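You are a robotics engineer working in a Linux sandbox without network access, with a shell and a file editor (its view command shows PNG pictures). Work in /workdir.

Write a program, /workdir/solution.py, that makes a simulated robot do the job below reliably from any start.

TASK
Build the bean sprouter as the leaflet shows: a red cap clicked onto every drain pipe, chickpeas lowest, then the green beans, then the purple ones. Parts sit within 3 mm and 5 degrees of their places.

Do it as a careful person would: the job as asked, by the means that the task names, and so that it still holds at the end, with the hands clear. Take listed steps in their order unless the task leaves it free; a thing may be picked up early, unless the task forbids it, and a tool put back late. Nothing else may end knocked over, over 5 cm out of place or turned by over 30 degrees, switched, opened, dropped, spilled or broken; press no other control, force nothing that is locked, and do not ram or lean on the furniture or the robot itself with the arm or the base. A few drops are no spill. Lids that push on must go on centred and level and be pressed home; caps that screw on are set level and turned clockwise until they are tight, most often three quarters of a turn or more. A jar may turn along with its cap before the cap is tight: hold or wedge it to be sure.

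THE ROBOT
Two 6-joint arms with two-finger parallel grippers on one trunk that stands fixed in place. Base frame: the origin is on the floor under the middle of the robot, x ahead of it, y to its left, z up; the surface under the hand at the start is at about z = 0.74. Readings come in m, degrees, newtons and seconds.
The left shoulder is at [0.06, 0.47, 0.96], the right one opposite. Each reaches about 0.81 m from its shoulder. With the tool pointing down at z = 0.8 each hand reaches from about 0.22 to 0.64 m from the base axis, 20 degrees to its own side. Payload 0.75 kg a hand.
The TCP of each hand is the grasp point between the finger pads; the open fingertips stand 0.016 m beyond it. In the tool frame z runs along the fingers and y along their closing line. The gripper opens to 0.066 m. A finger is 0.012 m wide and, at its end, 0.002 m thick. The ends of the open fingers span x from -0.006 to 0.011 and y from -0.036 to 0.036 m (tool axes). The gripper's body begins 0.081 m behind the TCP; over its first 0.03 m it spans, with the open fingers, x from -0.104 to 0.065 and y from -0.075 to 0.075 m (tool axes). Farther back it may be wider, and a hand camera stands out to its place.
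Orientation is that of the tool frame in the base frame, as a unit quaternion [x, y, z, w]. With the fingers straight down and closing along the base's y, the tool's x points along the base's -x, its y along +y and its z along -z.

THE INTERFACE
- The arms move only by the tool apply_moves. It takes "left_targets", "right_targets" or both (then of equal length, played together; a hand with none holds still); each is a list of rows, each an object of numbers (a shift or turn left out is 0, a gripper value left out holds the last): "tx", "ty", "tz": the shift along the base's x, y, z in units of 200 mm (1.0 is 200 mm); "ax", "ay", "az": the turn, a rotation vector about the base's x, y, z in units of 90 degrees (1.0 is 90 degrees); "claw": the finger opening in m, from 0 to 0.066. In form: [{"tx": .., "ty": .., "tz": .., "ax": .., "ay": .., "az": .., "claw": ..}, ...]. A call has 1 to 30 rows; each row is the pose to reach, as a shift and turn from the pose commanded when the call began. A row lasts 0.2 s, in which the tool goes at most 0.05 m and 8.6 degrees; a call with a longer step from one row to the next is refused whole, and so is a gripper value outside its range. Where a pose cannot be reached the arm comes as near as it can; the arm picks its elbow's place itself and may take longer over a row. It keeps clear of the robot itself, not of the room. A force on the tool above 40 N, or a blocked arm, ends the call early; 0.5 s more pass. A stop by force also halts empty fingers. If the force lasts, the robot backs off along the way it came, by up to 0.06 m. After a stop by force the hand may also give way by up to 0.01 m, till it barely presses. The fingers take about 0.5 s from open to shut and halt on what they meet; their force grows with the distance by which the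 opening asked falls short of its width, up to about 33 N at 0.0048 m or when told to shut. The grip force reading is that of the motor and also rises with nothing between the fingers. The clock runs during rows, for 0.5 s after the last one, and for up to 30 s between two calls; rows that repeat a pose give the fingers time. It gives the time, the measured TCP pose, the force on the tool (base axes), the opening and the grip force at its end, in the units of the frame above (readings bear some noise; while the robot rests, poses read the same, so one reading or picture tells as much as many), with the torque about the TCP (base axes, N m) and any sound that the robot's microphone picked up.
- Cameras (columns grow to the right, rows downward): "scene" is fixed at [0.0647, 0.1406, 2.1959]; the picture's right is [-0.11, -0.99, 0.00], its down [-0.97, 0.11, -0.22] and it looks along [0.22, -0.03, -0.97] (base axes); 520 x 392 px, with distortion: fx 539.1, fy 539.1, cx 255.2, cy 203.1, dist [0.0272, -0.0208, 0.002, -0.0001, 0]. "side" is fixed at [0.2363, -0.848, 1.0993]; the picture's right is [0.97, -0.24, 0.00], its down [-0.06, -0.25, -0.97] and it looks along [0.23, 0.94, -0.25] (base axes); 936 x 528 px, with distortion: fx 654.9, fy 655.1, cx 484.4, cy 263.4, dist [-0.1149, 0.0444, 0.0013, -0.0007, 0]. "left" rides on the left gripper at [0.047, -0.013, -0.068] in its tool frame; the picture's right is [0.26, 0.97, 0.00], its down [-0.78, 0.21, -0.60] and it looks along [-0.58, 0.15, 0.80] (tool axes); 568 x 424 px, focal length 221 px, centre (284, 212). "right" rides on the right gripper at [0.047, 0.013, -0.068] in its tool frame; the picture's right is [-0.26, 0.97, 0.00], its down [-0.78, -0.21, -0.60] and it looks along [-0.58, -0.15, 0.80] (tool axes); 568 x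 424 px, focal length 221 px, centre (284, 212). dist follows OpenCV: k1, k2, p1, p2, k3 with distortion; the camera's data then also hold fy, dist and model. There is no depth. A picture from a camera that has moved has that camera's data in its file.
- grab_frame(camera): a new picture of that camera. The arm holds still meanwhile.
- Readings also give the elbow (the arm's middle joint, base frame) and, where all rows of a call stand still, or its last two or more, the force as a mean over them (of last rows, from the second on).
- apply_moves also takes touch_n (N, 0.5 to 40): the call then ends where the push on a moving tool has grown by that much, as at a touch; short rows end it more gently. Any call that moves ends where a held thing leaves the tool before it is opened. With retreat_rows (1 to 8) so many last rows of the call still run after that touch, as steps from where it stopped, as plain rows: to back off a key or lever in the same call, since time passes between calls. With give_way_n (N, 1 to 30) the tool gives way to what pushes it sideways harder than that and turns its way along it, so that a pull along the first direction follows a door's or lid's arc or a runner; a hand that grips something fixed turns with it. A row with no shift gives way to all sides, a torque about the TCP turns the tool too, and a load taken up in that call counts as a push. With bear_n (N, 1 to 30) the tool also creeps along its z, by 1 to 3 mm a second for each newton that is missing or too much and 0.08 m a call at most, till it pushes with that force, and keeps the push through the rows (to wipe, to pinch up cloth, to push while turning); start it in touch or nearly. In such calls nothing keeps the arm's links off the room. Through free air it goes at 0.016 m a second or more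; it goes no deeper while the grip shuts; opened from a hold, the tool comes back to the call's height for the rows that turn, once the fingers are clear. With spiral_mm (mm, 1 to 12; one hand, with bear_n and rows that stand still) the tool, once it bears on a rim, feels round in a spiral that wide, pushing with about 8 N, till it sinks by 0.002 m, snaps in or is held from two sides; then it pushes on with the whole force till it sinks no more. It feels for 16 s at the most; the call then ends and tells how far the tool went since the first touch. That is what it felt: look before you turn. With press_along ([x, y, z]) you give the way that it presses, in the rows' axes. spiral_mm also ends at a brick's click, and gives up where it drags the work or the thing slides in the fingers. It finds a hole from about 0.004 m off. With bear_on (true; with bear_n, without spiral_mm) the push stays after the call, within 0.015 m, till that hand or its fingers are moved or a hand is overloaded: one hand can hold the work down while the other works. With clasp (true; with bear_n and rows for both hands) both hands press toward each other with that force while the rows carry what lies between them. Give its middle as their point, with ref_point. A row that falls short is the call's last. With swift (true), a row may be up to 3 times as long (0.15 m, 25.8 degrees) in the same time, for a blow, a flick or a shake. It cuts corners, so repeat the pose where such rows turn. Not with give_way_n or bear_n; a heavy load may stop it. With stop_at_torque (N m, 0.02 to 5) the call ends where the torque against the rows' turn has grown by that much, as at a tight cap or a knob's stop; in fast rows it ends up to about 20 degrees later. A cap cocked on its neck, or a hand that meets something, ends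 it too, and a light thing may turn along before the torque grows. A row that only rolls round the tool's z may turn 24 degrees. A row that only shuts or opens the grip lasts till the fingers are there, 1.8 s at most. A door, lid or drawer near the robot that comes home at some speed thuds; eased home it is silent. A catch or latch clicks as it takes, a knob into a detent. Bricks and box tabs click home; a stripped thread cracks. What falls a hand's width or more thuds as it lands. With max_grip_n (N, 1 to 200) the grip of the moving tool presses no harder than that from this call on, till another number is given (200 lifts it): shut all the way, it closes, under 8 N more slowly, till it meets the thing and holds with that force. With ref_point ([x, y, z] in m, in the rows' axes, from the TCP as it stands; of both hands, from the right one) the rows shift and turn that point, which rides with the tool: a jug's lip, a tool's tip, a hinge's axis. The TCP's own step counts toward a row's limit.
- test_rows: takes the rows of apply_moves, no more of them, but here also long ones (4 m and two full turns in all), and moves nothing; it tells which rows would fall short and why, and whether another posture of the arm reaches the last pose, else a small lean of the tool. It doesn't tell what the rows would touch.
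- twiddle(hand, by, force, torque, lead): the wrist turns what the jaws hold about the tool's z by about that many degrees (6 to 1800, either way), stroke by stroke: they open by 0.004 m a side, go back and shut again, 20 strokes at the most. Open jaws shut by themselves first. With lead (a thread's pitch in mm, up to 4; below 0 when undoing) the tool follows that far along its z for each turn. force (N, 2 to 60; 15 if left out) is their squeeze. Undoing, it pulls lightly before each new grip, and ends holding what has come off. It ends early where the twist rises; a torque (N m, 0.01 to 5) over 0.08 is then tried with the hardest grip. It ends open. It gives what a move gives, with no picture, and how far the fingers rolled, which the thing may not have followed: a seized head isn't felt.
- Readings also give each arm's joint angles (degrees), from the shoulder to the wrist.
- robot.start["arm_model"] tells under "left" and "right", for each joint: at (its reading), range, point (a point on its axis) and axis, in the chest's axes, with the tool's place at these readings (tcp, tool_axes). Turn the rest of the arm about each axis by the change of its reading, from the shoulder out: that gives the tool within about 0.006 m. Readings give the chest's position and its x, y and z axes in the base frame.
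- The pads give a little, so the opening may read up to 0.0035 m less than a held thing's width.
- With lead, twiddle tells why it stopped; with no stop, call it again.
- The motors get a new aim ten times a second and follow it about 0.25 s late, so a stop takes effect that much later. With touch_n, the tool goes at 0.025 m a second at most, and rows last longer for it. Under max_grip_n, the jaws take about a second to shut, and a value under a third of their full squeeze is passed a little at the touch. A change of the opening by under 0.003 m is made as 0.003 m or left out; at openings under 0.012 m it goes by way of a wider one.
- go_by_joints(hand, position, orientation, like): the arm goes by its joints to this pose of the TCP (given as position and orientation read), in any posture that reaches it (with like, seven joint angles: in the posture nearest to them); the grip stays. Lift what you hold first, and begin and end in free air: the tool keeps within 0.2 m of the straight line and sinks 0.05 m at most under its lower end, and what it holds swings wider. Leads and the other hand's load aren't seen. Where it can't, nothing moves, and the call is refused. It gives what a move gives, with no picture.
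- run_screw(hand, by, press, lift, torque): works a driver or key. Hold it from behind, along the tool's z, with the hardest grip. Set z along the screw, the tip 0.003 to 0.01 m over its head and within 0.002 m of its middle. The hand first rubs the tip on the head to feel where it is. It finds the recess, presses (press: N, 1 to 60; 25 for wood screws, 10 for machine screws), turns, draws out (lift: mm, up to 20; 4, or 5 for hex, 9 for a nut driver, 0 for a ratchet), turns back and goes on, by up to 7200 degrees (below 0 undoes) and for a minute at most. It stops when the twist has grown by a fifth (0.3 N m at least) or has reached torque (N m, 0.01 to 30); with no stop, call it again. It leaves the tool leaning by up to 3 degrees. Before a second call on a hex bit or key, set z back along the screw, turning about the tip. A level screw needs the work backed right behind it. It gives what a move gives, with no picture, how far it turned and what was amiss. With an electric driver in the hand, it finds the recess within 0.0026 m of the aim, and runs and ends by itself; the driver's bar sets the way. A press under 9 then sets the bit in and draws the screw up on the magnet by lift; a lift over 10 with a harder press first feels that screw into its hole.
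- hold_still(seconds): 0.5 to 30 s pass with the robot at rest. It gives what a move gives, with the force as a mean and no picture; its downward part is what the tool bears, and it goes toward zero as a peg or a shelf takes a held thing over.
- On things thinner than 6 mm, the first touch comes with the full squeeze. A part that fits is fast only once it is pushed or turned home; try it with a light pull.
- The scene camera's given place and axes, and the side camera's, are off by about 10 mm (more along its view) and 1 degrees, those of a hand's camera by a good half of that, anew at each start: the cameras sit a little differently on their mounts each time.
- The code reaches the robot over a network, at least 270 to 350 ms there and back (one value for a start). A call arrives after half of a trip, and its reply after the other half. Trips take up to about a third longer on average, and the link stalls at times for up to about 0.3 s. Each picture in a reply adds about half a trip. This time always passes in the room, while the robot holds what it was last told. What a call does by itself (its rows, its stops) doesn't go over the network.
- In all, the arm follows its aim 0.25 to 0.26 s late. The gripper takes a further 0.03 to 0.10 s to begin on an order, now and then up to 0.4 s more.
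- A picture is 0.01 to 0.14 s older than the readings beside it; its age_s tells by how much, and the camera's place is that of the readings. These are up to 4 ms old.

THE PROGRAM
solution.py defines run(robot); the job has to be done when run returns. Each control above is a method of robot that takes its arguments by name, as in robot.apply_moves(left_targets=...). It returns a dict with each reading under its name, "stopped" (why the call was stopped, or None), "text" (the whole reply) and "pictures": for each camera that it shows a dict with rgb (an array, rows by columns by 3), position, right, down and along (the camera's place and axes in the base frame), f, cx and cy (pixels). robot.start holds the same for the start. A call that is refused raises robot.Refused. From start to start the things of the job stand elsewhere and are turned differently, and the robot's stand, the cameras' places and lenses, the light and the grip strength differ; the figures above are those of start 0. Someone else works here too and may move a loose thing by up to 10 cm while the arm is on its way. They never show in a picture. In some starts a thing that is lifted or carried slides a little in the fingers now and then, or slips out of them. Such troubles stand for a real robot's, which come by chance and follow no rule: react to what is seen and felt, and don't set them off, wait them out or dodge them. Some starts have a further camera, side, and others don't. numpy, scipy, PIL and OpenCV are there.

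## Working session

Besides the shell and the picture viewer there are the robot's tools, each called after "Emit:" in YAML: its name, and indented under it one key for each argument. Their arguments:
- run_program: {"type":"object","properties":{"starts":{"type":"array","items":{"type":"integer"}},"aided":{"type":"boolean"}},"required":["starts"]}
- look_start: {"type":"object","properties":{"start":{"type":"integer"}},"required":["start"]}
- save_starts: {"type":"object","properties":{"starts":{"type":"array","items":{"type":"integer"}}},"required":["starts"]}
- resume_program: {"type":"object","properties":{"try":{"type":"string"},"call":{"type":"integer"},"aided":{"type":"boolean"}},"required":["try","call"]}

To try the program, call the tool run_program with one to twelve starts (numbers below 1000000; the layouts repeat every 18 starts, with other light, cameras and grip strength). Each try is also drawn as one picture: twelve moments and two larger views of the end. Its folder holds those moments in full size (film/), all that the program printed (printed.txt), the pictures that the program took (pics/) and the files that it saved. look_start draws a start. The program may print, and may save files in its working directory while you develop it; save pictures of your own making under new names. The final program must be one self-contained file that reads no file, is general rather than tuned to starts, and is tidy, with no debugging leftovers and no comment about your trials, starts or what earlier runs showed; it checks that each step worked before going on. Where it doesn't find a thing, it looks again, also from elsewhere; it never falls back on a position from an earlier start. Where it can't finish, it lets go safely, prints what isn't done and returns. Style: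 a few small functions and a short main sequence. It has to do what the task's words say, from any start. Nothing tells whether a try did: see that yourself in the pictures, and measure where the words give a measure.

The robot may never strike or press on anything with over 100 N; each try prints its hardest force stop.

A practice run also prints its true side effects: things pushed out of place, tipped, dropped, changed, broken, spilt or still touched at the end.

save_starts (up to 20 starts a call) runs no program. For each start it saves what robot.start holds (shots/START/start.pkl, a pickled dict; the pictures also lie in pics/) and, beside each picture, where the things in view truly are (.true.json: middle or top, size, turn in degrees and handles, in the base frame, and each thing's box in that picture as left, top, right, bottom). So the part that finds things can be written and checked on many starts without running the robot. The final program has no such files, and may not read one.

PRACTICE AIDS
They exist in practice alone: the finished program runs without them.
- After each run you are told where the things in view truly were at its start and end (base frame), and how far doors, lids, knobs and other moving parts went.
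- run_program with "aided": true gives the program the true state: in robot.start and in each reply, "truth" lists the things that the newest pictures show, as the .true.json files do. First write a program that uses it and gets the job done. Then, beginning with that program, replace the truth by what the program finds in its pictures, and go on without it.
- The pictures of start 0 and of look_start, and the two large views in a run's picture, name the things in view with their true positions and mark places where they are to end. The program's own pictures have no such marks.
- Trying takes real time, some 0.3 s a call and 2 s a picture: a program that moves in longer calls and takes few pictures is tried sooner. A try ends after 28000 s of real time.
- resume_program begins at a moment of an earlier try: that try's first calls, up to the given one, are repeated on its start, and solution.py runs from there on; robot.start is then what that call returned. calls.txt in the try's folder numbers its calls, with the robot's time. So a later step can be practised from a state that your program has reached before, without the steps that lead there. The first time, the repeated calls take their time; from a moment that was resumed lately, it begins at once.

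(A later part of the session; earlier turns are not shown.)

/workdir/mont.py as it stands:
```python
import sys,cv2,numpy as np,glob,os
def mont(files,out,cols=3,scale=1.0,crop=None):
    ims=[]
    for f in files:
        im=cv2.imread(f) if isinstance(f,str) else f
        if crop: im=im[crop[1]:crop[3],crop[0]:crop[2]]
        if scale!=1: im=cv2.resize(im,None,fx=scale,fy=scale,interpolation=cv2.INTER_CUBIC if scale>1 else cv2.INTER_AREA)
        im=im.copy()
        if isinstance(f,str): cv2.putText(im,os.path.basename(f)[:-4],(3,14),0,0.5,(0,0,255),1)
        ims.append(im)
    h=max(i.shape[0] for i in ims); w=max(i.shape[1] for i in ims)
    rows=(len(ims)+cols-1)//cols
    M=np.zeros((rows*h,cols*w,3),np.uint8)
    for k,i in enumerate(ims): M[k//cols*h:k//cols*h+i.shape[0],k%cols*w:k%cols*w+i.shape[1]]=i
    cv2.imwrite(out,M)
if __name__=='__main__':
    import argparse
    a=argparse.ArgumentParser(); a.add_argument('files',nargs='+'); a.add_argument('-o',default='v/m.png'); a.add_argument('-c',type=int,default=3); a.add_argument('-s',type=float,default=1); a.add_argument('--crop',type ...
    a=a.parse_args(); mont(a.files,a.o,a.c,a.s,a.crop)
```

```bash
cd /workdir && cat src/a_head.py src/b_view.py
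```

```text
"""Builds the bean sprouter in the leaflet's order with two soft arms and their cameras."""
from dataclasses import dataclass, replace

import cv2
import numpy as np
from numpy.linalg import inv
from scipy import ndimage
from scipy.optimize import least_squares
from scipy.signal import fftconvolve
from scipy.spatial.transform import Rotation

MM = 0.001
DEG = np.pi / 180
X, Y, Z = np.eye(3)
SKEW = np.pad(np.cross(np.eye(3), np.eye(3)[:, None]), ((0, 0), (0, 1), (0, 1)))
TABLE, BOARD = 0.740, 0.752


class Failed(Exception):
    """A step that did not work out."""


# ---------------------------------------------------------------- geometry

def norm(vector):
    return np.linalg.norm(vector, axis=-1)


def unit(vector):
    return vector / (norm(vector)[..., None] + 1e-30)


def angle(a, b):
    return np.arctan2(norm(np.cross(a, b)), (a * b).sum(-1))


def shift(vector):
    """Poses (4 x 4) that shift by the given vectors."""
    pose = np.tile(np.eye(4), np.shape(vector)[:-1] + (1, 1))
    pose[..., :3, 3] = vector
    return pose


def turn(vector):
    """Poses that turn by the given rotation vectors."""
    by = norm(vector)[..., None, None]
    skew = np.tensordot(unit(np.asarray(vector)), SKEW, 1)
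    return np.eye(4) + np.sin(by) * skew + (1 - np.cos(by)) * skew @ skew


def spin(axis, by):
    return turn(np.multiply.outer(by, axis))


def swing(a, b):
    """The smallest turn that takes direction a to direction b."""
    axis = np.cross(a, b)
    return spin(unit(axis) if norm(axis) > 1e-9 else X, angle(a, b))


def rotvec(pose):
    return Rotation.from_matrix(pose[..., :3, :3]).as_rotvec()


def origin(pose):
    return pose[..., :3, 3]


def carry(pose, points):
    """The points, moved by one pose or by each of many."""
    return points @ np.swapaxes(pose[..., :3, :3], -1, -2) + (origin(pose)[..., None, :] if pose.ndim > 2 else origin(pose))


def product(*sets):
    """Every way of chaining one pose of each set."""
    poses = np.eye(4)[None]
    for more in sets:
        poses = (poses[:, None] @ np.reshape(more, (-1, 4, 4))).reshape(-1, 4, 4)
    return poses


def ring(count):
    return spin(Z, np.arange(count) * 2 * np.pi / count)


# ---------------------------------------------------------------- the parts

@dataclass
class Shape:
    """A round part in mm: circles (r, z) that show as edges, solid rings (r0, r1, z0, z1)."""
    radius: float
    height: float
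    circles: tuple = ()
    solids: tuple = ()
    clear: bool = False

    @property
    def contrast(self):
        return 3.0 if self.clear else 8.0


WALLS = ((53, 56, 7, 44), (0, 52, 0, 3))
SIEVE = Shape(47.5, 28, ((47, 7.5), (47.5, 1), (15, 28), (10.5, 28)), ((0, 47, 0, 7), (0, 15, 0, 28)))
SHAPES = {
    "base": Shape(62, 45, ((57, 45), (53, 45), (53, 6), (62, 0)), ((53, 57, 0, 45),)),
    "tier": Shape(56, 44, ((56, 44), (53, 44), (56, 7), (53, 11), (52, 6), (3.4, 18)), WALLS, clear=True),
    "tank": Shape(56, 44, ((56, 44), (53, 44), (56, 7), (53, 11), (3.4, 18)), WALLS),
    "chickpeas": SIEVE,
    "green beans": SIEVE,
    "purple beans": SIEVE,
    "lid": Shape(57, 36, ((57, 9), (13, 35)), ((0, 57, 6, 9), (0, 13, 22, 35))),
    "cap": Shape(9, 24, ((9, 0), (9, 21), (6, 24)), ((0, 9, 0, 24),)),
}
BOWLS = ("base", "tier", "tank")


@dataclass(eq=False)
class Part:
    """A part's place: the middle of its foot (a cap's mouth) and its axis from there up."""
    kind: str
    foot: np.ndarray
    axis: np.ndarray
    quality: float = 0.0

    @property
    def shape(self):
        return SHAPES[self.kind]

    @property
    def top(self):
        return self.foot + self.axis * self.shape.height * MM

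    @property
    def middle(self):
        return (self.foot + self.top) / 2

    @property
    def lean(self):
        return angle(self.axis, Z)

    @property
    def frame(self):
        """A pose at the foot with z along the axis and y level."""
        return shift(self.foot) @ spin(Z, np.arctan2(self.axis[1], self.axis[0])) @ spin(Y, self.lean)

    def moved(self, pose):
        return replace(self, foot=carry(pose, self.foot), axis=pose[:3, :3] @ self.axis)

    def outline(self, count):
        """Points on the part's circles, and the circles' directions there."""
        out = (swing(Z, self.axis) @ ring(count))[:, :3, 0]
        points = [self.foot + (r * out + z * self.axis) * MM for r, z in self.shape.circles]
        return np.array(points), np.cross(self.axis, out)

    def hides(self, points, eye):
        """Which of the points lie behind the part's opaque rings, as seen from the eye."""
        axes = self.frame[:3, :3]
        start = (points - self.foot) @ axes / MM
        ray = (eye - points) @ axes / MM
        flat = ray[..., :2] / np.maximum(ray[..., 2:], 1e-6)
        nearest = start[..., 2] - (start[..., :2] * flat).sum(-1) / ((flat ** 2).sum(-1) + 1e-9)
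        hidden = np.zeros(nearest.shape, bool)
        for r0, r1, z0, z1 in () if self.shape.clear else self.shape.solids:
            low = np.maximum(start[..., 2] + 1.0, z0)
            at = [norm(start[..., :2] + flat * (z - start[..., 2])[..., None])
                  for z in (low, np.full_like(low, z1), np.clip(nearest, low, z1))]
            hidden |= (low < z1) & (at[2] < r1 - 0.1) & (np.maximum(at[0], at[1]) > r0 + 0.1)
        return hidden

    def distance(self, points):
        """How far the points are from the part, at the least."""
        local = carry(inv(self.frame), points) / MM
        r, z = norm(local[..., :2]), local[..., 2]
        return MM * np.min([np.maximum(np.maximum(r - r1, r0 - r if r0 else -r1), np.maximum(z - z1, z0 - z))
                            for r0, r1, z0, z1 in self.shape.solids], 0)


# ---------------------------------------------------------------- pictures

def camera_pose(picture):
    pose = shift(picture["position"])
    pose[:3, :3] = Rotation.from_matrix(np.c_[picture["right"], picture["down"], picture["along"]]).as_matrix()
    return pose


class View:
    """A picture with its camera's pose; `free` marks what the fingers do not cover."""

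    def __init__(self, picture, pose, joints=None):
        rgb = picture["rgb"]
        self.pose, self.joints = pose, joints
        self.focal = np.array([picture["f"], picture.get("fy", picture["f"])])
        self.centre = np.array([picture["cx"], picture["cy"]])
        if "dist" in picture:
            lens = np.r_[np.c_[np.diag(self.focal), self.centre], [Z]]
            rgb = cv2.undistort(rgb, lens, np.array(picture["dist"], float))
        self.rgb = rgb.astype(np.float32)
        smooth = cv2.GaussianBlur(self.rgb, (0, 0), 1.0)
        bright = smooth.max(2)
        dark = (bright < 0.33 * np.percentile(bright, 95)) & (np.ptp(smooth, axis=2) < 0.4 * bright + 8)
        dark = ndimage.binary_opening(np.pad(dark, 3, mode="edge"), iterations=2)[3:-3, 3:-3]
        labels, _ = ndimage.label(dark)
        fingers = dark & np.isin(labels, labels[-1])
        self.free = ~ndimage.binary_dilation(fingers, iterations=3, border_value=1)

    @property
    def eye(self):
        return origin(self.pose)

    def pixels(self, local):
        return local[..., :2] / np.maximum(local[..., 2:], 1e-3) * self.focal + self.centre

    def project(self, points):
        return self.pixels((points - self.eye) @ self.pose[:3, :3])

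    def on_level(self, pixel, z):
        """Where the ray through a pixel meets the level z."""
        ray = self.pose[:3, :3] @ np.r_[(pixel - self.centre) / self.focal, 1]
        return self.eye + ray * (z - self.eye[2]) / ray[2]

    def sees(self, pixels):
        return sample(self.free.astype(np.float32), pixels) > 0.99


def sample(image, pixels):
    pixels = np.clip(pixels, -9, 9999).astype(np.float32)
    return cv2.remap(image, pixels[..., 0], pixels[..., 1], cv2.INTER_LINEAR)


def edge_strips(view, pixels, normals, offsets, blur):
    """How sharply the colour changes across each circle, at offsets along its normals."""
    count = len(pixels[0])
    across = pixels[..., None, :] + offsets[:, None] * normals[..., None, :]
    across = across.reshape(-1, len(offsets), 2)
    seen = view.sees(across).reshape(-1, count, len(offsets))
    colour = sample(cv2.GaussianBlur(view.rgb, (0, 0), blur), across).reshape(seen.shape + (3,))
    slope = np.gradient(colour, offsets, axis=2) * seen[..., None]
    slope = ndimage.uniform_filter1d(slope, 5, axis=1, mode="wrap")
    return (norm(slope) * seen).reshape(-1, len(offsets)), seen.reshape(-1, len(offsets))


def fit_round(view, guess, spread, held=None):
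    """Fits a part's circles to the picture; spread is the guess's doubt (across, along, lean)."""
    rng = np.random.default_rng(0)
    sigma = np.array([spread[0], spread[0], spread[1], spread[2], spread[2]])
    frame = swing(Z, guess.axis)[:3, :3]
    pivot = guess.shape.circles[0][1] * MM

    def posed(change):
        axis = turn(frame[:, :2] @ change[3:])[:3, :3] @ guess.axis
        return replace(guess, foot=guess.foot + frame @ change[:3] + (guess.axis - axis) * pivot, axis=axis)

    def linearised(change):
        part = posed(change)
        points, along = part.outline(180)
        pixels = view.project(points)
        normals = unit(view.project(points + 1e-4 * along) - pixels)[..., ::-1] * [1, -1]
        shifts = [view.project(posed(change + 1e-5 * step).outline(180)[0]) - pixels for step in np.eye(5)]
        slopes = np.stack([(shift * normals).sum(-1).ravel() * 1e5 for shift in shifts], 1)
        shown = ~part.hides(points, view.eye) & view.sees(pixels)
        if held is not None:
            shown &= ~held.hides(points, view.eye)
        return pixels, normals, slopes, shown.ravel()

    change, search = np.zeros(5), sigma.copy()
    while True:
        pixels, normals, slopes, shown = linearised(change)
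        if shown.sum() < 40:
            return replace(guess, quality=0.0)
        reach = max(np.median(norm(slopes[shown] * search)), 1.0)
        blur = max(reach / 8, 0.7)
        offsets = np.linspace(-3 * reach - 5, 3 * reach + 5, 121)
        strips, seen = edge_strips(view, pixels, normals, offsets, blur)
        strips = strips * blur / (strips * blur + guess.shape.contrast)
        width = (4 * blur + 2) / (offsets[1] - offsets[0])
        strips = (strips - ndimage.gaussian_filter1d(strips, width, axis=1)) * seen
        rows = np.flatnonzero(shown)[::3]
        tries = rng.normal(size=(4000, 5)) * search
        for shrink in 0.4 * 0.7 ** np.arange(6):
            columns = np.interp(tries @ slopes[rows].T, offsets, np.arange(121)).round().astype(int)
            score = strips[rows, columns].mean(1) - 0.002 * (((change + tries) / sigma) ** 2).sum(1)
            best = tries[np.argsort(-score)[:30]]
            tries = np.r_[best, np.repeat(best, 25, 0) + rng.normal(size=(750, 5)) * search * shrink]
        change = change + best[0]
        if reach < 3:
            break
        search = np.minimum(search, 0.3 * reach / np.sqrt((slopes[shown] ** 2).mean(0)))
    offsets = np.linspace(-2, 2, 17)
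    for _ in range(3):
        pixels, normals, slopes, shown = linearised(change)
        strips, _ = edge_strips(view, pixels, normals, offsets, 0.6)
        peak, strength = offsets[strips.argmax(1)], strips.max(1)
        weight = shown * (abs(peak) < 2) * strength / (strength + guess.shape.contrast)
        pull = weight / (1 + (peak / 0.8) ** 2) / 10
        system = (slopes.T * pull) @ slopes + np.diag(sigma ** -2)
        change = change + np.linalg.solve(system, slopes.T @ (pull * peak) - change / sigma ** 2)
    quality = (weight * (abs(peak) <= 1)).sum() / max(shown.sum(), 150)
    return replace(posed(change), quality=quality)


def top_view(view, grid, level):
    """The picture laid flat on a level, and where it shows anything."""
    pixels = view.project(grid + level * Z)
    return sample(view.rgb, pixels), view.sees(pixels)


def flat_grid(low, high, step):
    xs, ys = np.meshgrid(np.arange(low[0], high[0], step), np.arange(low[1], high[1], step), indexing="ij")
    return np.stack([xs, ys, 0 * xs], -1)


def ring_scores(view, shape, grid, level, blur=1.0):
    """For each place of the grid, how well the shape's circles fit the edges around it."""
    step = norm(grid[0, 1] - grid[0, 0]) / MM
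    offsets = np.arange(-int(70 / step), int(70 / step) + 1) * step
    around = offsets[:, None] + 1j * offsets
    total, length = 0, 0
    for r, z in shape.circles:
        image, seen = top_view(view, grid, level + z * MM)
        dx, dy = np.gradient(cv2.GaussianBlur(image, (0, 0), blur), axis=(0, 1))
        edges = ((dx + 1j * dy) ** 2).sum(-1) * ndimage.binary_erosion(seen, iterations=2)
        kernel = np.exp(-((abs(around) - r) / (blur * step)) ** 2 - 2j * np.angle(around))
        total = total + fftconvolve(edges / (abs(edges) + (shape.contrast / 2 / blur) ** 2), kernel, "same").real
        length += abs(kernel).sum()
    return total / length


def peaks(scores, count, apart):
    """The places of the highest scores that lie apart."""
    rows, columns = np.nonzero(scores == ndimage.maximum_filter(scores, apart))
    best = np.argsort(-scores[rows, columns])[:count]
    return rows[best], columns[best]


def find_round(view, guess, within, lean):
    """Looks for a round part that stands within some distance of the guess."""
    grid = flat_grid(guess.foot - within - 0.07, guess.foot + within + 0.07, 2 * MM)
    scores = ring_scores(view, guess.shape, grid, guess.foot[2], blur=1.5)
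    scores[norm((grid - guess.foot)[..., :2]) > within] = -1
    fits = [fit_round(view, replace(guess, foot=spot + guess.foot * Z), (5 * MM, 8 * MM, lean))
            for spot in grid[peaks(scores, 3, 7)]]
    return max(fits, key=lambda fit: fit.quality)
```

```bash
cd /workdir && cat src/c_cap.py src/e_arm.py
```

```text
# ---------------------------------------------------------------- caps in a picture

def redness(rgb):
    return rgb @ np.float32([1, -2.2, 1.2])


def red_spots(view, level, distance=None):
    """The pixels at the middle of the red patches that are about as large as a cap."""
    smooth = cv2.GaussianBlur(view.rgb, (0, 0), 0.7)
    red = redness(smooth)
    labels, count = ndimage.label((red > 0.33 * smooth[..., 0]) & (red > 25))
    spots = []
    for label, box in enumerate(ndimage.find_objects(labels), 1):
        patch = ndimage.binary_fill_holes(labels[box] == label)
        pixel = np.argwhere(patch).mean(0)[::-1] + [box[1].start, box[0].start]
        depth = (view.on_level(pixel, level) - view.eye) @ view.pose[:3, 2]
        r, g, b = np.median(smooth[box][patch], 0)
        if depth > 0 and 120 < patch.sum() * (depth / MM) ** 2 / view.focal.prod() < 1000 and g - b > -0.08 * (r - g):
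            spots.append(pixel)
    return spots


def cap_edge(view, middle):
    """Points on the outline of the cap around a place."""
    size = view.focal[0] * MM / ((middle - view.eye) @ view.pose[:3, 2])
    steps = np.arange(3 * size, 22 * size, 0.25)
    rays = view.project(middle) + ring(90)[:, None, :2, 0] * steps[:, None]
    red = sample(redness(cv2.GaussianBlur(view.rgb, (0, 0), 0.6)), rays)
    fall = -ndimage.gaussian_filter1d(red, 2, axis=1, order=1)
    inside = np.cumsum(red < 0.2 * np.median(red[:, :8]), axis=1) < 8
    later = np.maximum.accumulate((red * inside)[:, ::-1], axis=1)[:, ::-1]
    edge = rays[np.arange(90), (fall * inside * (later <= red + 5)).argmax(1)]
    return edge[(edge > 1).all(1) & (edge < np.array(view.rgb.shape[1::-1]) - 2).all(1)]


def fit_cap(view, edge, guess, spread):
    """Fits a cap's outline to edge points; spread is the guess's doubt (3 shifts, 2 turns in its frame)."""
    def posed(change):
        axis = (guess.frame @ turn(np.r_[change[3:], 0]))[:3, 2]
        return replace(guess, foot=guess.middle + change[:3] - axis * norm(guess.top - guess.middle), axis=axis)

    def misfit(values):
        pixels = view.project(posed(values[:5] * spread).outline(32)[0]).reshape(-1, 2)
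        hull = cv2.convexHull(pixels.astype(np.float32), returnPoints=False)[:, 0]
        normals = unit(pixels[np.roll(hull, -1)] - pixels[hull])[:, ::-1] * [1, -1]
        off = ((edge[:, None] - pixels[hull]) * normals).sum(-1).max(1) + 0.3 + 0.2 * values[5]
        return np.r_[1.5 * off / (1 + (off / 0.7) ** 2) ** 0.375, values]

    fit = least_squares(misfit, np.zeros(6), max_nfev=25)
    cap = posed(fit.x[:5] * spread)
    return replace(cap, quality=float(np.mean(abs(fit.fun[:-6]) < 0.8)) - 0.01 * (fit.x ** 2).sum()), fit.cost


def hole_misfit(view, cap):
    """How badly the darkness of the end that faces the camera agrees with its being the mouth."""
    facing = unit(view.eye - cap.middle) @ cap.axis
    end = cap.top if facing > 0 else cap.foot
    red = cv2.GaussianBlur(view.rgb[..., 0], (0, 0), 1.0)
    around = view.project(end + (cap.frame @ ring(12))[:, :3, 0] * 5.7 * MM)
    dark = 1 - sample(red, view.project(end)[None, None]).item() / np.median(sample(red, around[None]))
    return np.clip(abs(facing) * 4 - 1, 0, 1) * np.clip((dark - 0.25) * np.sign(facing) * 8, -1, 1)


def resting_caps(view, pixel, edge, level):
    """The ways in which a cap seen at a pixel may rest on a level, each with its misfit."""
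    axes = [Z, -Z] + list(ring(8)[:, :3, 0])
    for axis in axes:
        middle = view.on_level(pixel, level + (12 if axis[2] else 9) * MM)
        spread = np.r_[8 * MM, 8 * MM, 0.5 * MM, 0.3 * DEG if axis[2] else 40 * DEG, 0.3 * DEG]
        cap, misfit = fit_cap(view, edge, Part("cap", middle - axis * 12 * MM, axis), spread)
        yield misfit + 12 * hole_misfit(view, cap), cap


def find_cap(view, near, within):
    """The cap that rests nearest to a place, and by how much its misfit beats the cap turned end over end."""
    spots = [(norm(view.on_level(pixel, near[2]) - near), pixel) for pixel in red_spots(view, near[2])]
    off, pixel = min(spots, key=lambda spot: spot[0], default=(np.inf, None))
    if off > within:
        return None, 0
    edge = cap_edge(view, view.on_level(pixel, near[2]))
    ways = sorted((way for level in (TABLE, BOARD) for way in resting_caps(view, edge.mean(0), edge, level)), key=lambda way: way[0])
    misfit, cap = ways[0]
    return cap, min(other for other, way in ways if way.axis @ cap.axis < 0.8) - misfit


# ---------------------------------------------------------------- the arms

UPPER, KINK, FOREARM, HAND = 0.30594, 11.31 * DEG, 0.3, 0.2
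TIP, OPEN = 0.016, 0.066
LOWEST = np.array([-150, -98, 26, -170, 12, -170]) * DEG
HIGHEST = np.array([150, 66, 170, 170, 123, 170]) * DEG
SAG = np.array([0, 1.2, 0.3, 0.05, 0, 0]) * DEG
FRICTION = np.array([0.1, 0.95, 0.33, 0.1, 0.2, 0.15]) * DEG
STIFFNESS = np.array([5.5, 5.5, 5.5, 2.4, 2.4, 2.4]) / DEG


def forearm(heading, shoulder, elbow):
    """The wrist's pose from the shoulder, with x along the forearm."""
    return (spin(Z, heading) @ spin(Y, shoulder + KINK - np.pi / 2) @ shift(UPPER * X)
            @ spin(Y, elbow - KINK) @ shift(FOREARM * X))


def forward(joints):
    """Tool poses from the shoulder for joint angles."""
    heading, shoulder, elbow, roll, pitch, twist = np.moveaxis(joints, -1, 0)
    return (forearm(heading, shoulder, elbow) @ spin(X, roll) @ spin(Y, pitch) @ spin(X, twist)
            @ spin(Y, np.pi / 2) @ shift(HAND * Z))


def backward(pose):
    """Joint angles for tool poses from the shoulder; out of reach, the elbow passes its limit."""
    x, y, z = np.moveaxis(origin(pose) - HAND * pose[..., :3, 2], -1, 0)
    bend = np.arccos(np.clip((x * x + y * y + z * z - UPPER ** 2 - FOREARM ** 2) / (2 * UPPER * FOREARM), -1, 0.98))
    shoulder = np.arctan2(np.hypot(x, y), z) - np.arctan2(FOREARM * np.sin(bend), UPPER + FOREARM * np.cos(bend))
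    arm = np.arctan2(y, x), shoulder - KINK, bend + KINK
    m = np.swapaxes(forearm(*arm), -1, -2)[..., :3, :3] @ (pose @ spin(Y, -np.pi / 2))[..., :3, :3]
    return np.stack(arm + (np.arctan2(m[..., 1, 0], -m[..., 2, 0]), np.arccos(np.clip(m[..., 0, 0], -1, 1)),
                           np.arctan2(m[..., 0, 1], m[..., 0, 2])), -1)


def slack(joints):
    """How far the joints stay from their limits."""
    return np.minimum(joints - LOWEST, HIGHEST - joints).min(-1)


def between(start, end, count):
    """Poses on the straight way from one to another."""
    share = np.arange(1, count + 1)[:, None] / count
    poses = turn(share * rotvec(end @ inv(start))) @ start
    poses[:, :3, 3] = origin(start) + share * (origin(end) - origin(start))
    return poses


class Arm:
    """One arm. Its `flaws` are the errors of its joints' zeros, camera mount and footing."""

    def __init__(self, robot, side):
        self.robot, self.side = robot, side
        self.sign = 1 if side == "left" else -1
        self.shoulder = np.round(robot.start["chest position"], 3) + robot.start["arm_model"][side]["point"][1]
        self.flaws, self.lag = np.zeros(15), SAG.copy()
        self.claw, self.held, self.parked, self.doubt = OPEN, None, False, 0.035
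        self.read(robot.start)
        self.aim = self.joints.copy()
        picture = robot.start["pictures"][side]
        self.mount = inv(shift(self.shoulder) @ forward(self.joints)) @ camera_pose(picture)
        self.views = [View(picture, self.camera(self.joints))] * 2

    def read(self, reply):
        turned = turn(Rotation.from_quat(reply[self.side + "_orientation"]).as_rotvec())
        self.joints = backward(shift(reply[self.side + "_position"] - self.shoulder) @ turned)
        self.width = reply[self.side + "_gripper_width"]
        self.reply = reply

    def tool(self, joints, flaws=None):
        flaws = self.flaws if flaws is None else flaws
        return shift(self.shoulder + flaws[12:]) @ forward(joints + flaws[:6])

    def lens(self, flaws):
        return shift(flaws[6:9]) @ self.mount @ turn(flaws[9:12])

    def camera(self, joints, flaws=None):
        return self.tool(joints, flaws) @ self.lens(self.flaws if flaws is None else flaws)

    def solve(self, pose):
        return backward(shift(-self.shoulder - self.flaws[12:]) @ pose) - self.flaws[:6]

    @property
    def pose(self):
        return self.tool(self.joints)

    def look(self):
        picture = self.robot.grab_frame(camera=self.side)["pictures"][self.side]
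        view = View(picture, self.camera(self.joints), self.joints)
        if self.held or self.claw == OPEN:
            self.views[bool(self.held)] = view
        return view

    def play(self, aims, **options):
        """Commands the joint angles row by row; tells whether all rows ran."""
        for first in range(0, len(aims), 22):
            start, poses = forward(self.aim), forward(aims[first:first + 22])
            rows = np.c_[(origin(poses) - origin(start)) / 0.2, rotvec(poses @ inv(start)) / (90 * DEG)]
            targets = [dict(zip(("tx", "ty", "tz", "ax", "ay", "az"), row), claw=float(self.claw)) for row in rows.tolist()]
            self.read(self.robot.apply_moves(**{self.side + "_targets": targets}, **options))
            self.parked = False
            if self.reply["stopped"]:
                self.aim = self.joints.copy()
                return False
            self.aim = aims[first:first + 22][-1]
        return True

    def follow(self, path, learn=True):
        """Goes along a path of joint angles, leading each joint by what its friction holds back."""
        lead = np.clip(np.diff(np.r_[[self.joints], path], axis=0) / (0.03 * DEG), -1, 1) * FRICTION
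        aims = np.r_[[self.aim], path + lead - self.lag, [path[-1] + lead[-1] - self.lag] * 2, [path[-1] - self.lag]]
        rows = []
        for start, end in zip(aims, aims[1:]):
            poses = forward(np.linspace(start, end, 11))
            steps = inv(poses[:-1]) @ poses[1:]
            count = int(10 * max(norm(origin(steps)).max() / 0.045, norm(rotvec(steps)).max() / (8 * DEG))) + 1
            rows.extend(np.linspace(start, end, count + 1)[1:])
        done = self.play(np.array(rows))
        if done and learn:
            self.lag = self.lag + 0.5 * (self.joints - path[-1]) * (abs(lead[-1]) == FRICTION)
        return done

    def slide(self, goal, step=0.012, learn=True):
        """Goes straight to a pose; tells whether nothing stopped it."""
        way = inv(self.pose) @ goal
        count = int(max(norm(origin(way)) / step, norm(rotvec(way)) / (5 * DEG))) + 1
        path = self.solve(between(self.pose, goal, count))
        if slack(path).min() < min(slack(self.joints), 0) - 3 * DEG:
            raise Failed("the way is out of reach")
        return self.follow(path, learn)

    def settle(self, goal, within=0.5 * MM):
        """Corrects the tool's pose until it rests at the goal."""
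        for _ in range(6):
            if not self.slide(goal):
                raise Failed("the hand met something")
            miss = inv(goal) @ self.pose
            if norm(origin(miss)) < within and norm(rotvec(miss)) < within / 0.06:
                return

    def press(self, goal, force):
        """Pushes straight down at a pose with about this force, then lets up."""
        joints = self.solve(goal)
        levers = (forward(joints + 1e-6 * np.eye(6)) - forward(joints))[:, 2, 3] / 1e-6
        lead = -levers * force / STIFFNESS - np.clip(levers / 0.05, -1, 1) * FRICTION
        aims = joints - self.lag + np.outer([0.3, 0.5, 0.7, 0.85, 1, 1, 1, 0.5, 0], lead)
        return self.play(aims)

    def grip(self, opening, **options):
        self.claw = opening
        self.play(np.array([self.aim] * 4), **options)

    def park(self):
        """Swings the empty hand back over the robot, out of the scene camera's view."""
        pose = shift([-0.04, -0.27 * self.sign, 0.09]) @ spin(Z, -95 * DEG * self.sign) @ spin(Y, np.pi)
        joints = backward(pose)
        like = np.insert(joints * [-self.sign, 1, 1, -self.sign, 1, -self.sign], 2, 0) / DEG
        self.read(self.robot.go_by_joints(
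            hand=self.side, position=(self.shoulder + origin(pose)).tolist(),
            orientation=Rotation.from_matrix(pose[:3, :3]).as_quat().tolist(), like=like.tolist()))
        self.aim, self.lag, self.parked = joints, SAG.copy(), True
```

```bash
cd /workdir && cat src/f_plan.py src/g_hand.py
```

```text
# ---------------------------------------------------------------- planning

BOARD_HALF = np.array([0.1675, 0.145])
NEAR_EDGE, LEAFLET = 0.24, 0.68
LIFT = 0.05


def block(counts, near, far):
    """Points that fill a block between two rectangles (z, x0, x1, y0, y1), in mm."""
    u, v, w = (share.ravel() for share in np.meshgrid(*(np.linspace(0, 1, n) for n in counts)))
    z, x0, x1, y0, y1 = (np.array(near) + w[:, None] * np.subtract(far, near)).T
    return np.c_[x0 + u * (x1 - x0), y0 + v * (y1 - y0), z] * MM


FINGER = np.r_[block((3, 2, 10), (16, -6, 6, 0, 2), (-42, -27, 27, 0, 26)),
               block((3, 2, 2), (-57, -27, 27, 0, 30), (-72, -27, 27, 0, 30))]
BODY = np.r_[block((4, 8, 2), (-72, -22, 22, -75, 75), (-98, -33, 33, -75, 75)),
             block((2, 4, 2), (-70, 45, 65, -30, 30), (-95, 45, 65, -30, 30)),
             block((5, 3, 2), (-95, -105, -35, -22, 22), (-138, -112, -35, -22, 22)),
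             block((3, 3, 4), (-125, -40, 40, -40, 40), (-235, -40, 40, -40, 40))]


def hand_points(opening, held=None):
    """The hand and what it holds as points in the tool frame, each with the room it needs."""
    finger = FINGER + opening / 2 * Y
    points = np.r_[finger, finger * [1, -1, 1], BODY]
    room = np.interp(-points[:, 2], [-TIP, 0.07], [1 * MM, 8 * MM])
    if held:
        rim = held.outline(16)[0].reshape(-1, 3)
        return np.r_[points, rim], np.r_[room, np.full(len(rim), 5 * MM)]
    return points, room


class Bench:
    """What is known to stand on the table: the boards' poses, the loose parts and the stack."""

    def __init__(self):
        self.boards, self.loose, self.stack = [], [], []

    def over_boards(self, points):
        """How far the points lie outside the boards' outlines, seen from above."""
        return np.min([(abs(carry(inv(board), points)[..., :2]) - BOARD_HALF).max(-1) for board in self.boards], 0)

    def level(self, points):
        return np.where(self.over_boards(points) < 0, BOARD, TABLE)

    def gaps(self, points, skip=None):
        """The points' distances from the furniture and from each part."""
        x, z = points[..., 0], points[..., 2]
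        gaps = [z - TABLE, np.maximum(self.over_boards(points) - 2 * MM, z - BOARD), LEAFLET + (z - TABLE) / 2 - x]
        return np.array(gaps + [part.distance(points) for part in self.loose + self.stack if part is not skip])

    def crowding(self, poses, hand, skip=None):
        """A cost for the hand coming close to things at each pose, endless where it touches."""
        points, room = hand
        gaps = (self.gaps(carry(poses, points), skip) - room).min(-1)
        return np.where(gaps.min(0) > 0, np.exp(-abs(gaps[2:]) / (6 * MM)).sum(0), np.inf)


def choose(arm, bench, poses, costs, hand, skip=None, lift=LIFT):
    """The least cost and its pose among those that the arm reaches from above, touching nothing."""
    joints = arm.solve(poses)
    room = np.minimum(slack(joints), slack(arm.solve(shift(lift * Z) @ poses)))
    costs = costs + np.where(room > 0, np.exp(-abs(room) / (8 * DEG)), np.inf) + 0.05 * norm(joints - arm.joints)
    order, best = np.argsort(costs), (np.inf, None)
    for first in range(0, len(order), 40):
        batch = order[first:first + 40]
        if costs[batch[0]] >= best[0]:
            break
        totals = costs[batch] + bench.crowding(poses[batch], hand, skip)
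        if totals.min() < best[0]:
            best = totals.min(), poses[batch[totals.argmin()]]
    return best


def travel(arm, bench, goal):
    """Swings the hand to a pose, as high over the things as the way needs."""
    if goal is None:
        raise Failed("no way to get there")
    points, room = hand_points(arm.claw, arm.held)
    ends = np.array([arm.pose, goal])
    for rise in (0, 0.03, 0.06, 0.1, 0.15, 0.2, 0.25):
        high = shift(np.outer(ends[:, 2, 3].min() + rise - ends[:, 2, 3], Z).clip(0)) @ ends
        high = arm.solve(high).clip(LOWEST, HIGHEST)
        gaps = (bench.gaps(carry(arm.tool(np.linspace(*high, 20)), points)) - room).min((0, 2))
        if gaps.min() > 12 * MM:
            break
    path = np.r_[np.linspace(arm.joints, high[0], 3)[1:], np.linspace(high[1], arm.solve(goal), 3)]
    path = path[abs(np.diff(np.r_[[arm.joints], path], axis=0)).max(1) > 1e-6]
    if len(path) and not arm.follow(path):
        raise Failed("the hand met something on its way")


def downward(tilts):
    """Turns of the tool: fingers down, then tilted about their closing line."""
    return spin(Y, np.pi - np.array(tilts) * DEG)


def viewpoint(arm, bench, part, turns, costs, distance=0.16):
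    """A pose with one of the given turns from which the hand's camera sees the part well."""
    view, lens = arm.views[bool(arm.held)], arm.lens(arm.flaws)
    across = flat_grid((-0.9, -0.7), (0.91, 0.3), 0.15).reshape(-1, 3)
    spots = carry(lens, np.concatenate([unit(across + Z) * distance * more for more in (1, 1.25, 1.6)]))
    far = np.repeat([0, 0.3, 0.8], len(across)) + 0.3 * np.tile(norm(across + 0.3 * Y), 3)
    poses = product(shift(part.middle), turns, shift(-spots))
    costs = np.add.outer(costs, far).ravel()
    fine = slack(arm.solve(poses)) > 0
    poses, costs = poses[fine], costs[fine]
    if not len(poses):
        return None
    rim = part.outline(12)[0][:2].reshape(-1, 3)
    rim = part.middle + (rim - part.middle) * (1 + 10 / part.shape.radius)
    local = carry(inv(poses), rim)
    seen = view.sees(view.pixels(carry(inv(lens), local)))
    if arm.held:
        seen &= ~arm.held.hides(local, origin(lens))
    eyes = origin(poses @ lens)
    for other in bench.loose + bench.stack:
        if other is not part and norm(other.foot - part.foot) < 0.15:
            seen &= ~other.hides(part.top[None], eyes[:, None])
    slant = angle(eyes - part.middle, Z)
    costs = costs + 4 * (1 - seen.mean(1)) + (slant / (50 * DEG)) ** 4
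    points, room = hand_points(arm.claw, arm.held)
    return choose(arm, bench, poses, costs, (points, room + arm.doubt), lift=0)[1]


def calibrate(arm, sightings):
    """Finds the arm's flaws from (part, joints, fit in the camera's frame) and moves the parts to match."""
    parts = list({id(part): part for part, _, _ in sightings}.values())
    which = [parts.index(part) for part, _, _ in sightings]
    joints = np.array([joints for _, joints, _ in sightings])
    ends = np.array([[seen.middle, seen.axis] for _, _, seen in sightings])
    noise = norm(ends[:, :1]) / 0.16
    usual = np.r_[[3 * DEG] * 6, [6 * MM] * 3, [0.6 * DEG] * 3, [10 * MM] * 3]
    before = np.array([part.middle for part in parts])
    trust = np.array([[30, 30, 1 if part.kind == "base" else 6] for part in parts]) * MM

    def misfit(values):
        cameras = arm.camera(joints, values[:15] * usual)
        middles, axes = np.einsum("nij,nkj->kni", cameras[:, :3, :3], ends)
        moves = values[15:].reshape(-1, 3)
        off = np.c_[(middles + origin(cameras) - (before + moves * trust)[which]) / (0.6 * MM), axes[:, :2] / (0.5 * DEG)]
        off = off / noise
        return np.r_[(off / (1 + (off ** 2).mean(1, keepdims=True) / 4) ** 0.375).ravel(), values]

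    fit = least_squares(misfit, np.r_[arm.flaws / usual, np.zeros(before.size)])
    arm.flaws = fit.x[:15] * usual
    for part, move in zip(parts, fit.x[15:].reshape(-1, 3) * trust):
        part.foot = part.foot + move
    return fit.fun[:5 * len(sightings)].reshape(-1, 5)


# ---------------------------------------------------------------- picking and placing

@dataclass
class Grip:
    """Where a part is pinched (r, z), how far from the fingertips, and how thick it is there, in mm."""
    r: float
    z: float
    pad: float
    width: float
    play: float


WALL, HUB = Grip(54.5, 32, 12, 3, 24), Grip(0, 23, 6, 30, 14)
GRIPS = {"base": WALL, "tier": WALL, "tank": WALL, "chickpeas": HUB, "green beans": HUB, "purple beans": HUB,
         "lid": Grip(0, 29, 8, 26, 16), "cap": Grip(0, 16, 7, 18, 12)}
LOOKS = product(ring(24), downward([-20, 0, 15, 30]))


def grasps(part):
    """Sets of tool poses that hold the part in one way each, with that way's cost."""
    grip, frames = GRIPS[part.kind], part.frame @ ring(36)
    tilts = [0, 10, -10, 20, -20, 28, -28, 35, -35, 42]
    if part.kind == "cap" and part.lean > 30 * DEG:
        lying = part.lean < 150 * DEG
        grip = Grip(0, 13, 4.5, 18, 12) if lying else Grip(0, 10, 6, 18, 12)
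        upright = part.frame @ shift(grip.z * MM * Z) @ spin(Y, -part.lean)
        frames = upright @ ring(2 if lying else 24) @ shift(-grip.z * MM * Z)
    for tilt in tilts:
        hold = downward(tilt) @ shift((grip.pad * MM - TIP) * Z)
        for side in ring(2 if grip.r else 1):
            poses = frames @ shift(np.array([0, grip.r, grip.z]) * MM) @ side @ hold
            for same in poses[:, None] if len(poses) == 2 else [poses]:
                yield same, (tilt / 35) ** 2


def opening(part):
    return (GRIPS[part.kind].width + GRIPS[part.kind].play) * MM


def plan_landing(arm, bench, held, berths, costs, skip=None):
    """The least cost and the tool's pose for setting a held part into one of the berths."""
    return choose(arm, bench, berths @ inv(held.frame), costs, hand_points(opening(held)), skip)


def plan_grasp(arm, bench, part, berths, costs):
    """The least cost and the tool's pose for taking a part so that it can go into one of the berths."""
    best = np.inf, None
    for poses, cost in grasps(part):
        if cost < best[0]:
            cost, pose = choose(arm, bench, poses, cost, hand_points(opening(part)), part)
        if cost < best[0]:
            cost += plan_landing(arm, bench, part.moved(inv(pose)), berths, costs, part)[0]
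        if cost < best[0]:
            best = cost, pose
    return best


def measure_held(arm, view, doubt):
    """Finds how the part sits in the fingers; tells by how much it has shifted."""
    guess = arm.held.moved(arm.pose)
    if guess.kind == "cap":
        spread = np.r_[[doubt] * 3, [doubt / 0.02] * 2]
        fit = fit_cap(view, cap_edge(view, guess.middle), guess, spread)[0]
    else:
        fit = fit_round(view, guess, (doubt, doubt, doubt / 0.06))
    arm.held = fit.moved(inv(arm.pose))
    print("   held", fit.kind, (fit.foot - guess.foot) @ arm.pose[:3, :3] / MM, (fit.axis - guess.axis) @ arm.pose[:3, :3] / DEG, "q %.2f" % fit.quality)
    return fit


def pick(arm, bench, part, pose):
    """Takes the part with the tool at the given pose and lifts it."""
    arm.claw = opening(part)
    travel(arm, bench, shift(LIFT * Z) @ pose)
    arm.settle(shift(0.025 * Z) @ pose, 2 * MM)
    arm.settle(pose, 1 * MM)
    print("   at grasp", origin(inv(pose) @ arm.pose) / MM, rotvec(inv(pose) @ arm.pose) / DEG)
    arm.grip(0.0)
    print("   width", arm.width, arm.reply[arm.side + "_gripper_force"], origin(inv(pose) @ arm.pose) / MM)
    arm.held = part.moved(inv(arm.pose))
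    bench.loose.remove(part)
    arm.slide(shift(LIFT * Z) @ arm.pose)
    print("   width", arm.width)
    measure_held(arm, arm.look(), 3 * MM)


def release(arm):
    part, arm.held = arm.held.moved(arm.pose), None
    arm.grip(opening(part))
    arm.slide(shift(LIFT * Z) @ arm.pose)
    arm.claw = OPEN
    return part
```

```bash
cd /workdir && cat hook.py dev.py fake.py build.py x2.py
```

```text
# dev only
import pickle, time, traceback
np.set_printoptions(linewidth=200,suppress=True,precision=2)
NAMES={'sprouter base':'base','sprouter tier':'tier','water tank':'tank','chickpea sieve':'chickpeas','mung bean sieve':'green beans','adzuki bean sieve':'purple beans','sprouter lid':'lid','siphon cap':'cap'}
LOG=[]; MOVES=[]; TRUTH=[None]
def tpart(t):
    k=NAMES[t['name']]; c=np.array(t['centre'])
    if k=='cap' or t['tilt']>3:
        a=(spin(Z,t['yaw']*DEG)@spin(Y,t['tilt']*DEG))[:3,2] if k=='cap' else Z.copy()
        return Part(k,c-a*SHAPES[k].height*MM/2,a)
    return Part(k,c*[1,1,0]+Z*t['foot_top_z'][0],Z.copy())
class Spy:
    def __init__(s,robot): s.robot=robot; s.start=robot.start; s.Refused=robot.Refused; s.n=0; s.tag=''; TRUTH[0]=robot.start.get('truth')
    def __getattr__(s,name):
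        def call(**kw):
            r=getattr(s.robot,name)(**kw); s.n+=1
            if name=='grab_frame':
                p=dict(r['pictures'][kw['camera']]); p['png']=cv2.imencode('.png',p.pop('rgb'))[1]
                LOG.append(dict(n=s.n,cam=kw['camera'],pic=p,truth=r.get('truth'),tag=s.tag))
                if r.get('truth'): TRUTH[0]=r['truth']
            else:
                odd=[l for l in r['text'].splitlines() if not l.startswith(('t:','left_','right_','chest','left joints','right joints','stops so far'))]; keys=[(k,r[k]) for k in r if k not in s.start and 'mean' not in k]
                if r.get('stopped') or odd or keys: print('   call',s.n,name,'stopped:',r.get('stopped'),odd,keys)
            return r
        return call
_follow=Arm.follow
def follow(s,path,learn=True):
    q0,lag=s.joints.copy(),s.lag.copy(); r=_follow(s,path,learn); MOVES.append(dict(n=s.robot.n,side=s.side,q0=q0,path=path,lag=lag,q=s.joints.copy(),learn=learn,done=r,held=s.held and s.held.kind,force=s.reply[s.side+'_force'])); return r
Arm.follow=follow
_look=Arm.look
def look(s):
    v=_look(s); LOG[-1].update(joints=v.joints,pose=v.pose,flaws=s.flaws.copy(),mount=s.mount,held=s.held); v.entry=LOG[-1]; return v
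Arm.look=look
def devrun(f):
    def run(robot):
        spy=Spy(robot); t=time.time()
        try: f(spy)
        except Exception: print(traceback.format_exc()[-900:])
        pickle.dump(dict(log=[{k:(v.__dict__ if isinstance(v,Part) else v) for k,v in e.items()} for e in LOG],moves=MOVES,start=robot.start,extra=EXTRA),open('log.pkl','wb')); print('calls',spy.n,'pics',len(LOG),'real %.0f'%(time.time()-t))
    return run
EXTRA={}
import glob,pickle,json,sys,time
for f in sorted(glob.glob('/workdir/src/*.py'))+['/workdir/hook.py']: exec(compile(open(f).read(),f,'exec'))
from mont import mont
def load(d):
    D=pickle.load(open(d+'/log.pkl','rb'))
    for e in D['log']:
        if 'png' in e['pic']: e['pic']['rgb']=cv2.imdecode(e['pic'].pop('png'),1)
    return D
def eview(e): return View(e['pic'],e['pose'] if 'pose' in e else camera_pose(e['pic']),e.get('joints'))
class Fake:
    def __init__(s,start): s.start=start
def draw(view,parts,scale=1,crop=None,points=None):
    im=cv2.resize(view.rgb[:,:,::-1].astype(np.uint8),None,fx=scale,fy=scale,interpolation=cv2.INTER_CUBIC)
    for p in parts:
        P=p.outline(40 if p.kind!='cap' else 16)[0]; uv=view.project(P); ok=~p.hides(P,view.eye) if p.kind!='cap' else np.ones(uv.shape[:2],bool)
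        for u in uv[ok]: cv2.circle(im,tuple(np.clip((u+.5)*scale-.5,-99,9999).round().astype(int)),1,(255,0,255) if p.kind!='cap' else (0,255,0),-1)
    if points is not None:
        for u in view.project(points): cv2.circle(im,tuple(np.clip((u+.5)*scale-.5,-99,9999).round().astype(int)),1,(0,255,255),-1)
    if crop is not None: im=im[max(crop[1],0)*scale:crop[3]*scale,max(crop[0],0)*scale:crop[2]*scale]
    return im
from dev import *
class Rob:
    class Refused(Exception): pass
    def __init__(s,k):
        s.start=pickle.load(open(f'shots/{k}/start.pkl','rb')); s.start['truth']=json.load(open(f'shots/{k}/pics/000_scene.true.json'))['things']; s.r=dict(s.start); s.P={}
        for h in('left','right'): s.P[h]=shift(s.start[h+'_position'])@turn(Rotation.from_quat(s.start[h+'_orientation']).as_rotvec())
    def rep(s):
        for h in s.P: s.r[h+'_position']=origin(s.P[h]).tolist(); s.r[h+'_orientation']=Rotation.from_matrix(s.P[h][:3,:3]).as_quat().tolist()
        return dict(s.r)
    def go_by_joints(s,hand,position,orientation,like): s.P[hand]=shift(position)@turn(Rotation.from_quat(orientation).as_rotvec()); return s.rep()
    def apply_moves(s,**kw):
        for h in s.P:
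            if h+'_targets' in kw:
                P0=s.P[h].copy()
                for r in kw[h+'_targets']:
                    P=turn(np.array([r['ax'],r['ay'],r['az']])*90*DEG)@P0; P[:3,3]=origin(P0)+.2*np.array([r['tx'],r['ty'],r['tz']]); d=inv(s.P[h])@P
                    assert norm(origin(d))<.05 and norm(rotvec(d))<8.6*DEG; s.P[h]=P
        return s.rep()
    def grab_frame(s,camera): return dict(pictures=s.start['pictures'],truth=s.start['truth'])
if __name__=='__main__':
    exec(open(sys.argv[1]).read()); import os; r=Rob(int(sys.argv[2])); os.chdir('/tmp'); run(r)
import glob,sys
s=''.join(open(f).read() for f in sorted(glob.glob('/workdir/src/*.py')))
for f in sys.argv[1:]: s+='\n\n'+open(f).read()
open('/workdir/solution.py','w').write(s); compile(s,'solution.py','exec'); print(len(s.splitlines()),'lines')
def true_bench(robot):
    b=Bench()
    for t in LOG[0]['truth']+[t for t in robot.start['truth'] if 'board' in t['name']]:
        if 'board' in t['name']: b.boards.append(shift(t['centre'])@spin(Z,(t['yaw']+90)*DEG))
        elif t['name'] in NAMES and 'foot_top_z' in t: b.loose.append(tpart(t))
    return b
def locate(arm,bench,part,within=.02,dist=.16):
    arm.claw=OPEN
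    goal=viewpoint(arm,bench,part,LOOKS,angle(LOOKS[:,:3,2],-Z)*.3,dist); travel(arm,bench,goal); arm.robot.tag=part.kind; view=arm.look()
    f=find_cap(view,part.middle,within)[0] if part.kind=='cap' else find_round(view,part,within,3*DEG) if within>.005 else fit_round(view,part,(within,within,3*DEG))
    print('locate',part.kind,f.foot/MM,f.axis/DEG,'q %.2f'%f.quality,'d',(f.foot-part.foot)/MM); part.foot,part.axis=f.foot,f.axis; return view
def put(arm,bench,seat,drop,look=None):
    b=seat.frame@ring(36); c,pose=plan_landing(arm,bench,arm.held,b,0)
    if look is not None:
        goal=viewpoint(arm,bench,look,(shift(-origin(pose))@pose)[None],np.zeros(1),.17); travel(arm,bench,goal); arm.robot.tag='side'; view=arm.look(); held=measure_held(arm,view,1*MM)
        f=fit_round(view,look,(3*MM,2*MM,1*DEG),held); print('side look',(f.top-look.top)/MM,f.axis/DEG,'%.2f'%f.quality); seat.foot=seat.foot+(f.top-look.top)*[1,1,0]
        c,pose=plan_landing(arm,bench,arm.held,seat.frame@ring(36),0)
    travel(arm,bench,shift(LIFT*Z)@pose); arm.settle(shift((drop+.003)*Z)@pose); arm.robot.tag='hover'; measure_held(arm,arm.look(),1*MM)
    print('hover',(arm.held.moved(arm.pose).foot-seat.foot)/MM,arm.held.moved(arm.pose).axis/DEG)
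    return pose
FL={'left':([ 0.8,-0.18,-0.27,-4.3,0.1,1.04],[ 0.74,1.09,-3.51],[-1.17,-0.15,-0.07],[0.22,1.08,0.7 ]),'right':([ 0.51,0.51,-1.31,-0.47,-1.41,0.1 ],[ 0.79,3.16,-4.14],[0.1,0.09,0.04],[-1.87,-0.7,-4.32])}
def arms0(robot):
    L,R=Arm(robot,'left'),Arm(robot,'right')
    for a in(L,R): f=FL[a.side]; a.flaws=np.r_[np.array(f[0])*DEG,np.array(f[1])*MM,np.array(f[2])*DEG,np.array(f[3])*MM]; a.doubt=.012; a.park()
    robot.tag='scene'; robot.grab_frame(camera='scene'); return L,R
def report(arm,goal,tag=''):
    h=arm.held.moved(arm.pose); print('  ',tag,arm.robot.n,'res',(origin(arm.pose)-origin(goal))/MM,rotvec(arm.pose@inv(goal))/DEG,'foot z %.1f'%(h.foot[2]/MM),'F',arm.reply[arm.side+'_force'],arm.reply.get(arm.side+'_mean force'),arm.width)
@devrun
def run(robot):
    L,R=arms0(robot); bench=true_bench(robot); get=lambda k:[p for p in bench.loose if p.kind==k]
    base=get('base')[0]; locate(L,bench,base); site=Part('base',np.array([.34,.062,TABLE]),Z)
    c,pose=plan_grasp(L,bench,base,site.frame@ring(36),0); print('plan',c,angle(pose[:3,2],-Z)/DEG); pick(L,bench,base,pose)
    pose=put(L,bench,site,.005); L.slide(pose,.004,False); report(L,pose); base=release(L); bench.stack.append(base); locate(L,bench,base)
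    tier=min(get('tier'),key=lambda p:p.foot[0]); locate(L,bench,tier); seat=Part('tier',base.top-7*MM*Z,Z)
    c,pose=plan_grasp(L,bench,tier,seat.frame@ring(36),0); print('plan',c,angle(pose[:3,2],-Z)/DEG); pick(L,bench,tier,pose)
    pose=put(L,bench,seat,.007,base)
    for dz in (6,3,0,-2): g=shift(dz*MM*Z)@pose; L.slide(g,.003,False); report(L,g,dz)
    tier=release(L); bench.stack.append(tier); locate(L,bench,tier,.003); print('tier-base',(tier.foot-base.foot)/MM)
    cap=get('cap')[1]; locate(L,bench,cap,dist=.13)
    leans=np.array([0,10,-10,20,-20]); rests=np.array([shift((12*np.cos(l*DEG)+9*abs(np.sin(l*DEG))+1)*MM*Z)@spin(Y,l*DEG)@shift(-12*MM*Z) for l in leans])
    berths=product(shift([.42,.41,BOARD]),ring(24),rests); costs=np.tile((leans/15)**2,24)
    for cap in (get('cap')[1],get('cap')[0]):
        locate(L,bench,cap,dist=.13); c,pose=plan_grasp(L,bench,cap,berths,costs); print('plan',c)
        if pose is not None: break
    print(angle(pose[:3,2],-Z)/DEG); pick(L,bench,cap,pose); c,pose=plan_landing(L,bench,L.held,berths,costs)
    travel(L,bench,shift(LIFT*Z)@pose); L.settle(shift(.008*Z)@pose,2*MM); L.slide(pose,.004,False); report(L,pose); print('lean',L.held.moved(L.pose).lean/DEG)
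    cap=release(L); bench.loose.append(cap); locate(L,bench,cap,dist=.13)
    seat=Part('cap',tier.foot+4*MM*Z,Z); c,pose=plan_grasp(L,bench,cap,seat.frame@ring(36),0); print('plan',c,angle(pose[:3,2],-Z)/DEG); pick(L,bench,cap,pose)
    pose=put(L,bench,seat,.016,tier); EXTRA['state']=dict(n=robot.n,aim=L.aim,lag=L.lag,held=L.held.__dict__,pose=pose,tier=tier.__dict__)
    for dz in (15,12,9,6,3,0,-3,-6,-9):
        g=shift(dz*MM*Z)@pose; ok=L.slide(g,.003,False); report(L,g,dz)
        if not ok or 'click' in L.reply['text']: print(L.reply['text']); break
    measure_held(L,L.look(),3*MM); cap=release(L); locate(L,bench,tier,.003); print('cap',(cap.foot-tier.foot)/MM); robot.grab_frame(camera='side')
```

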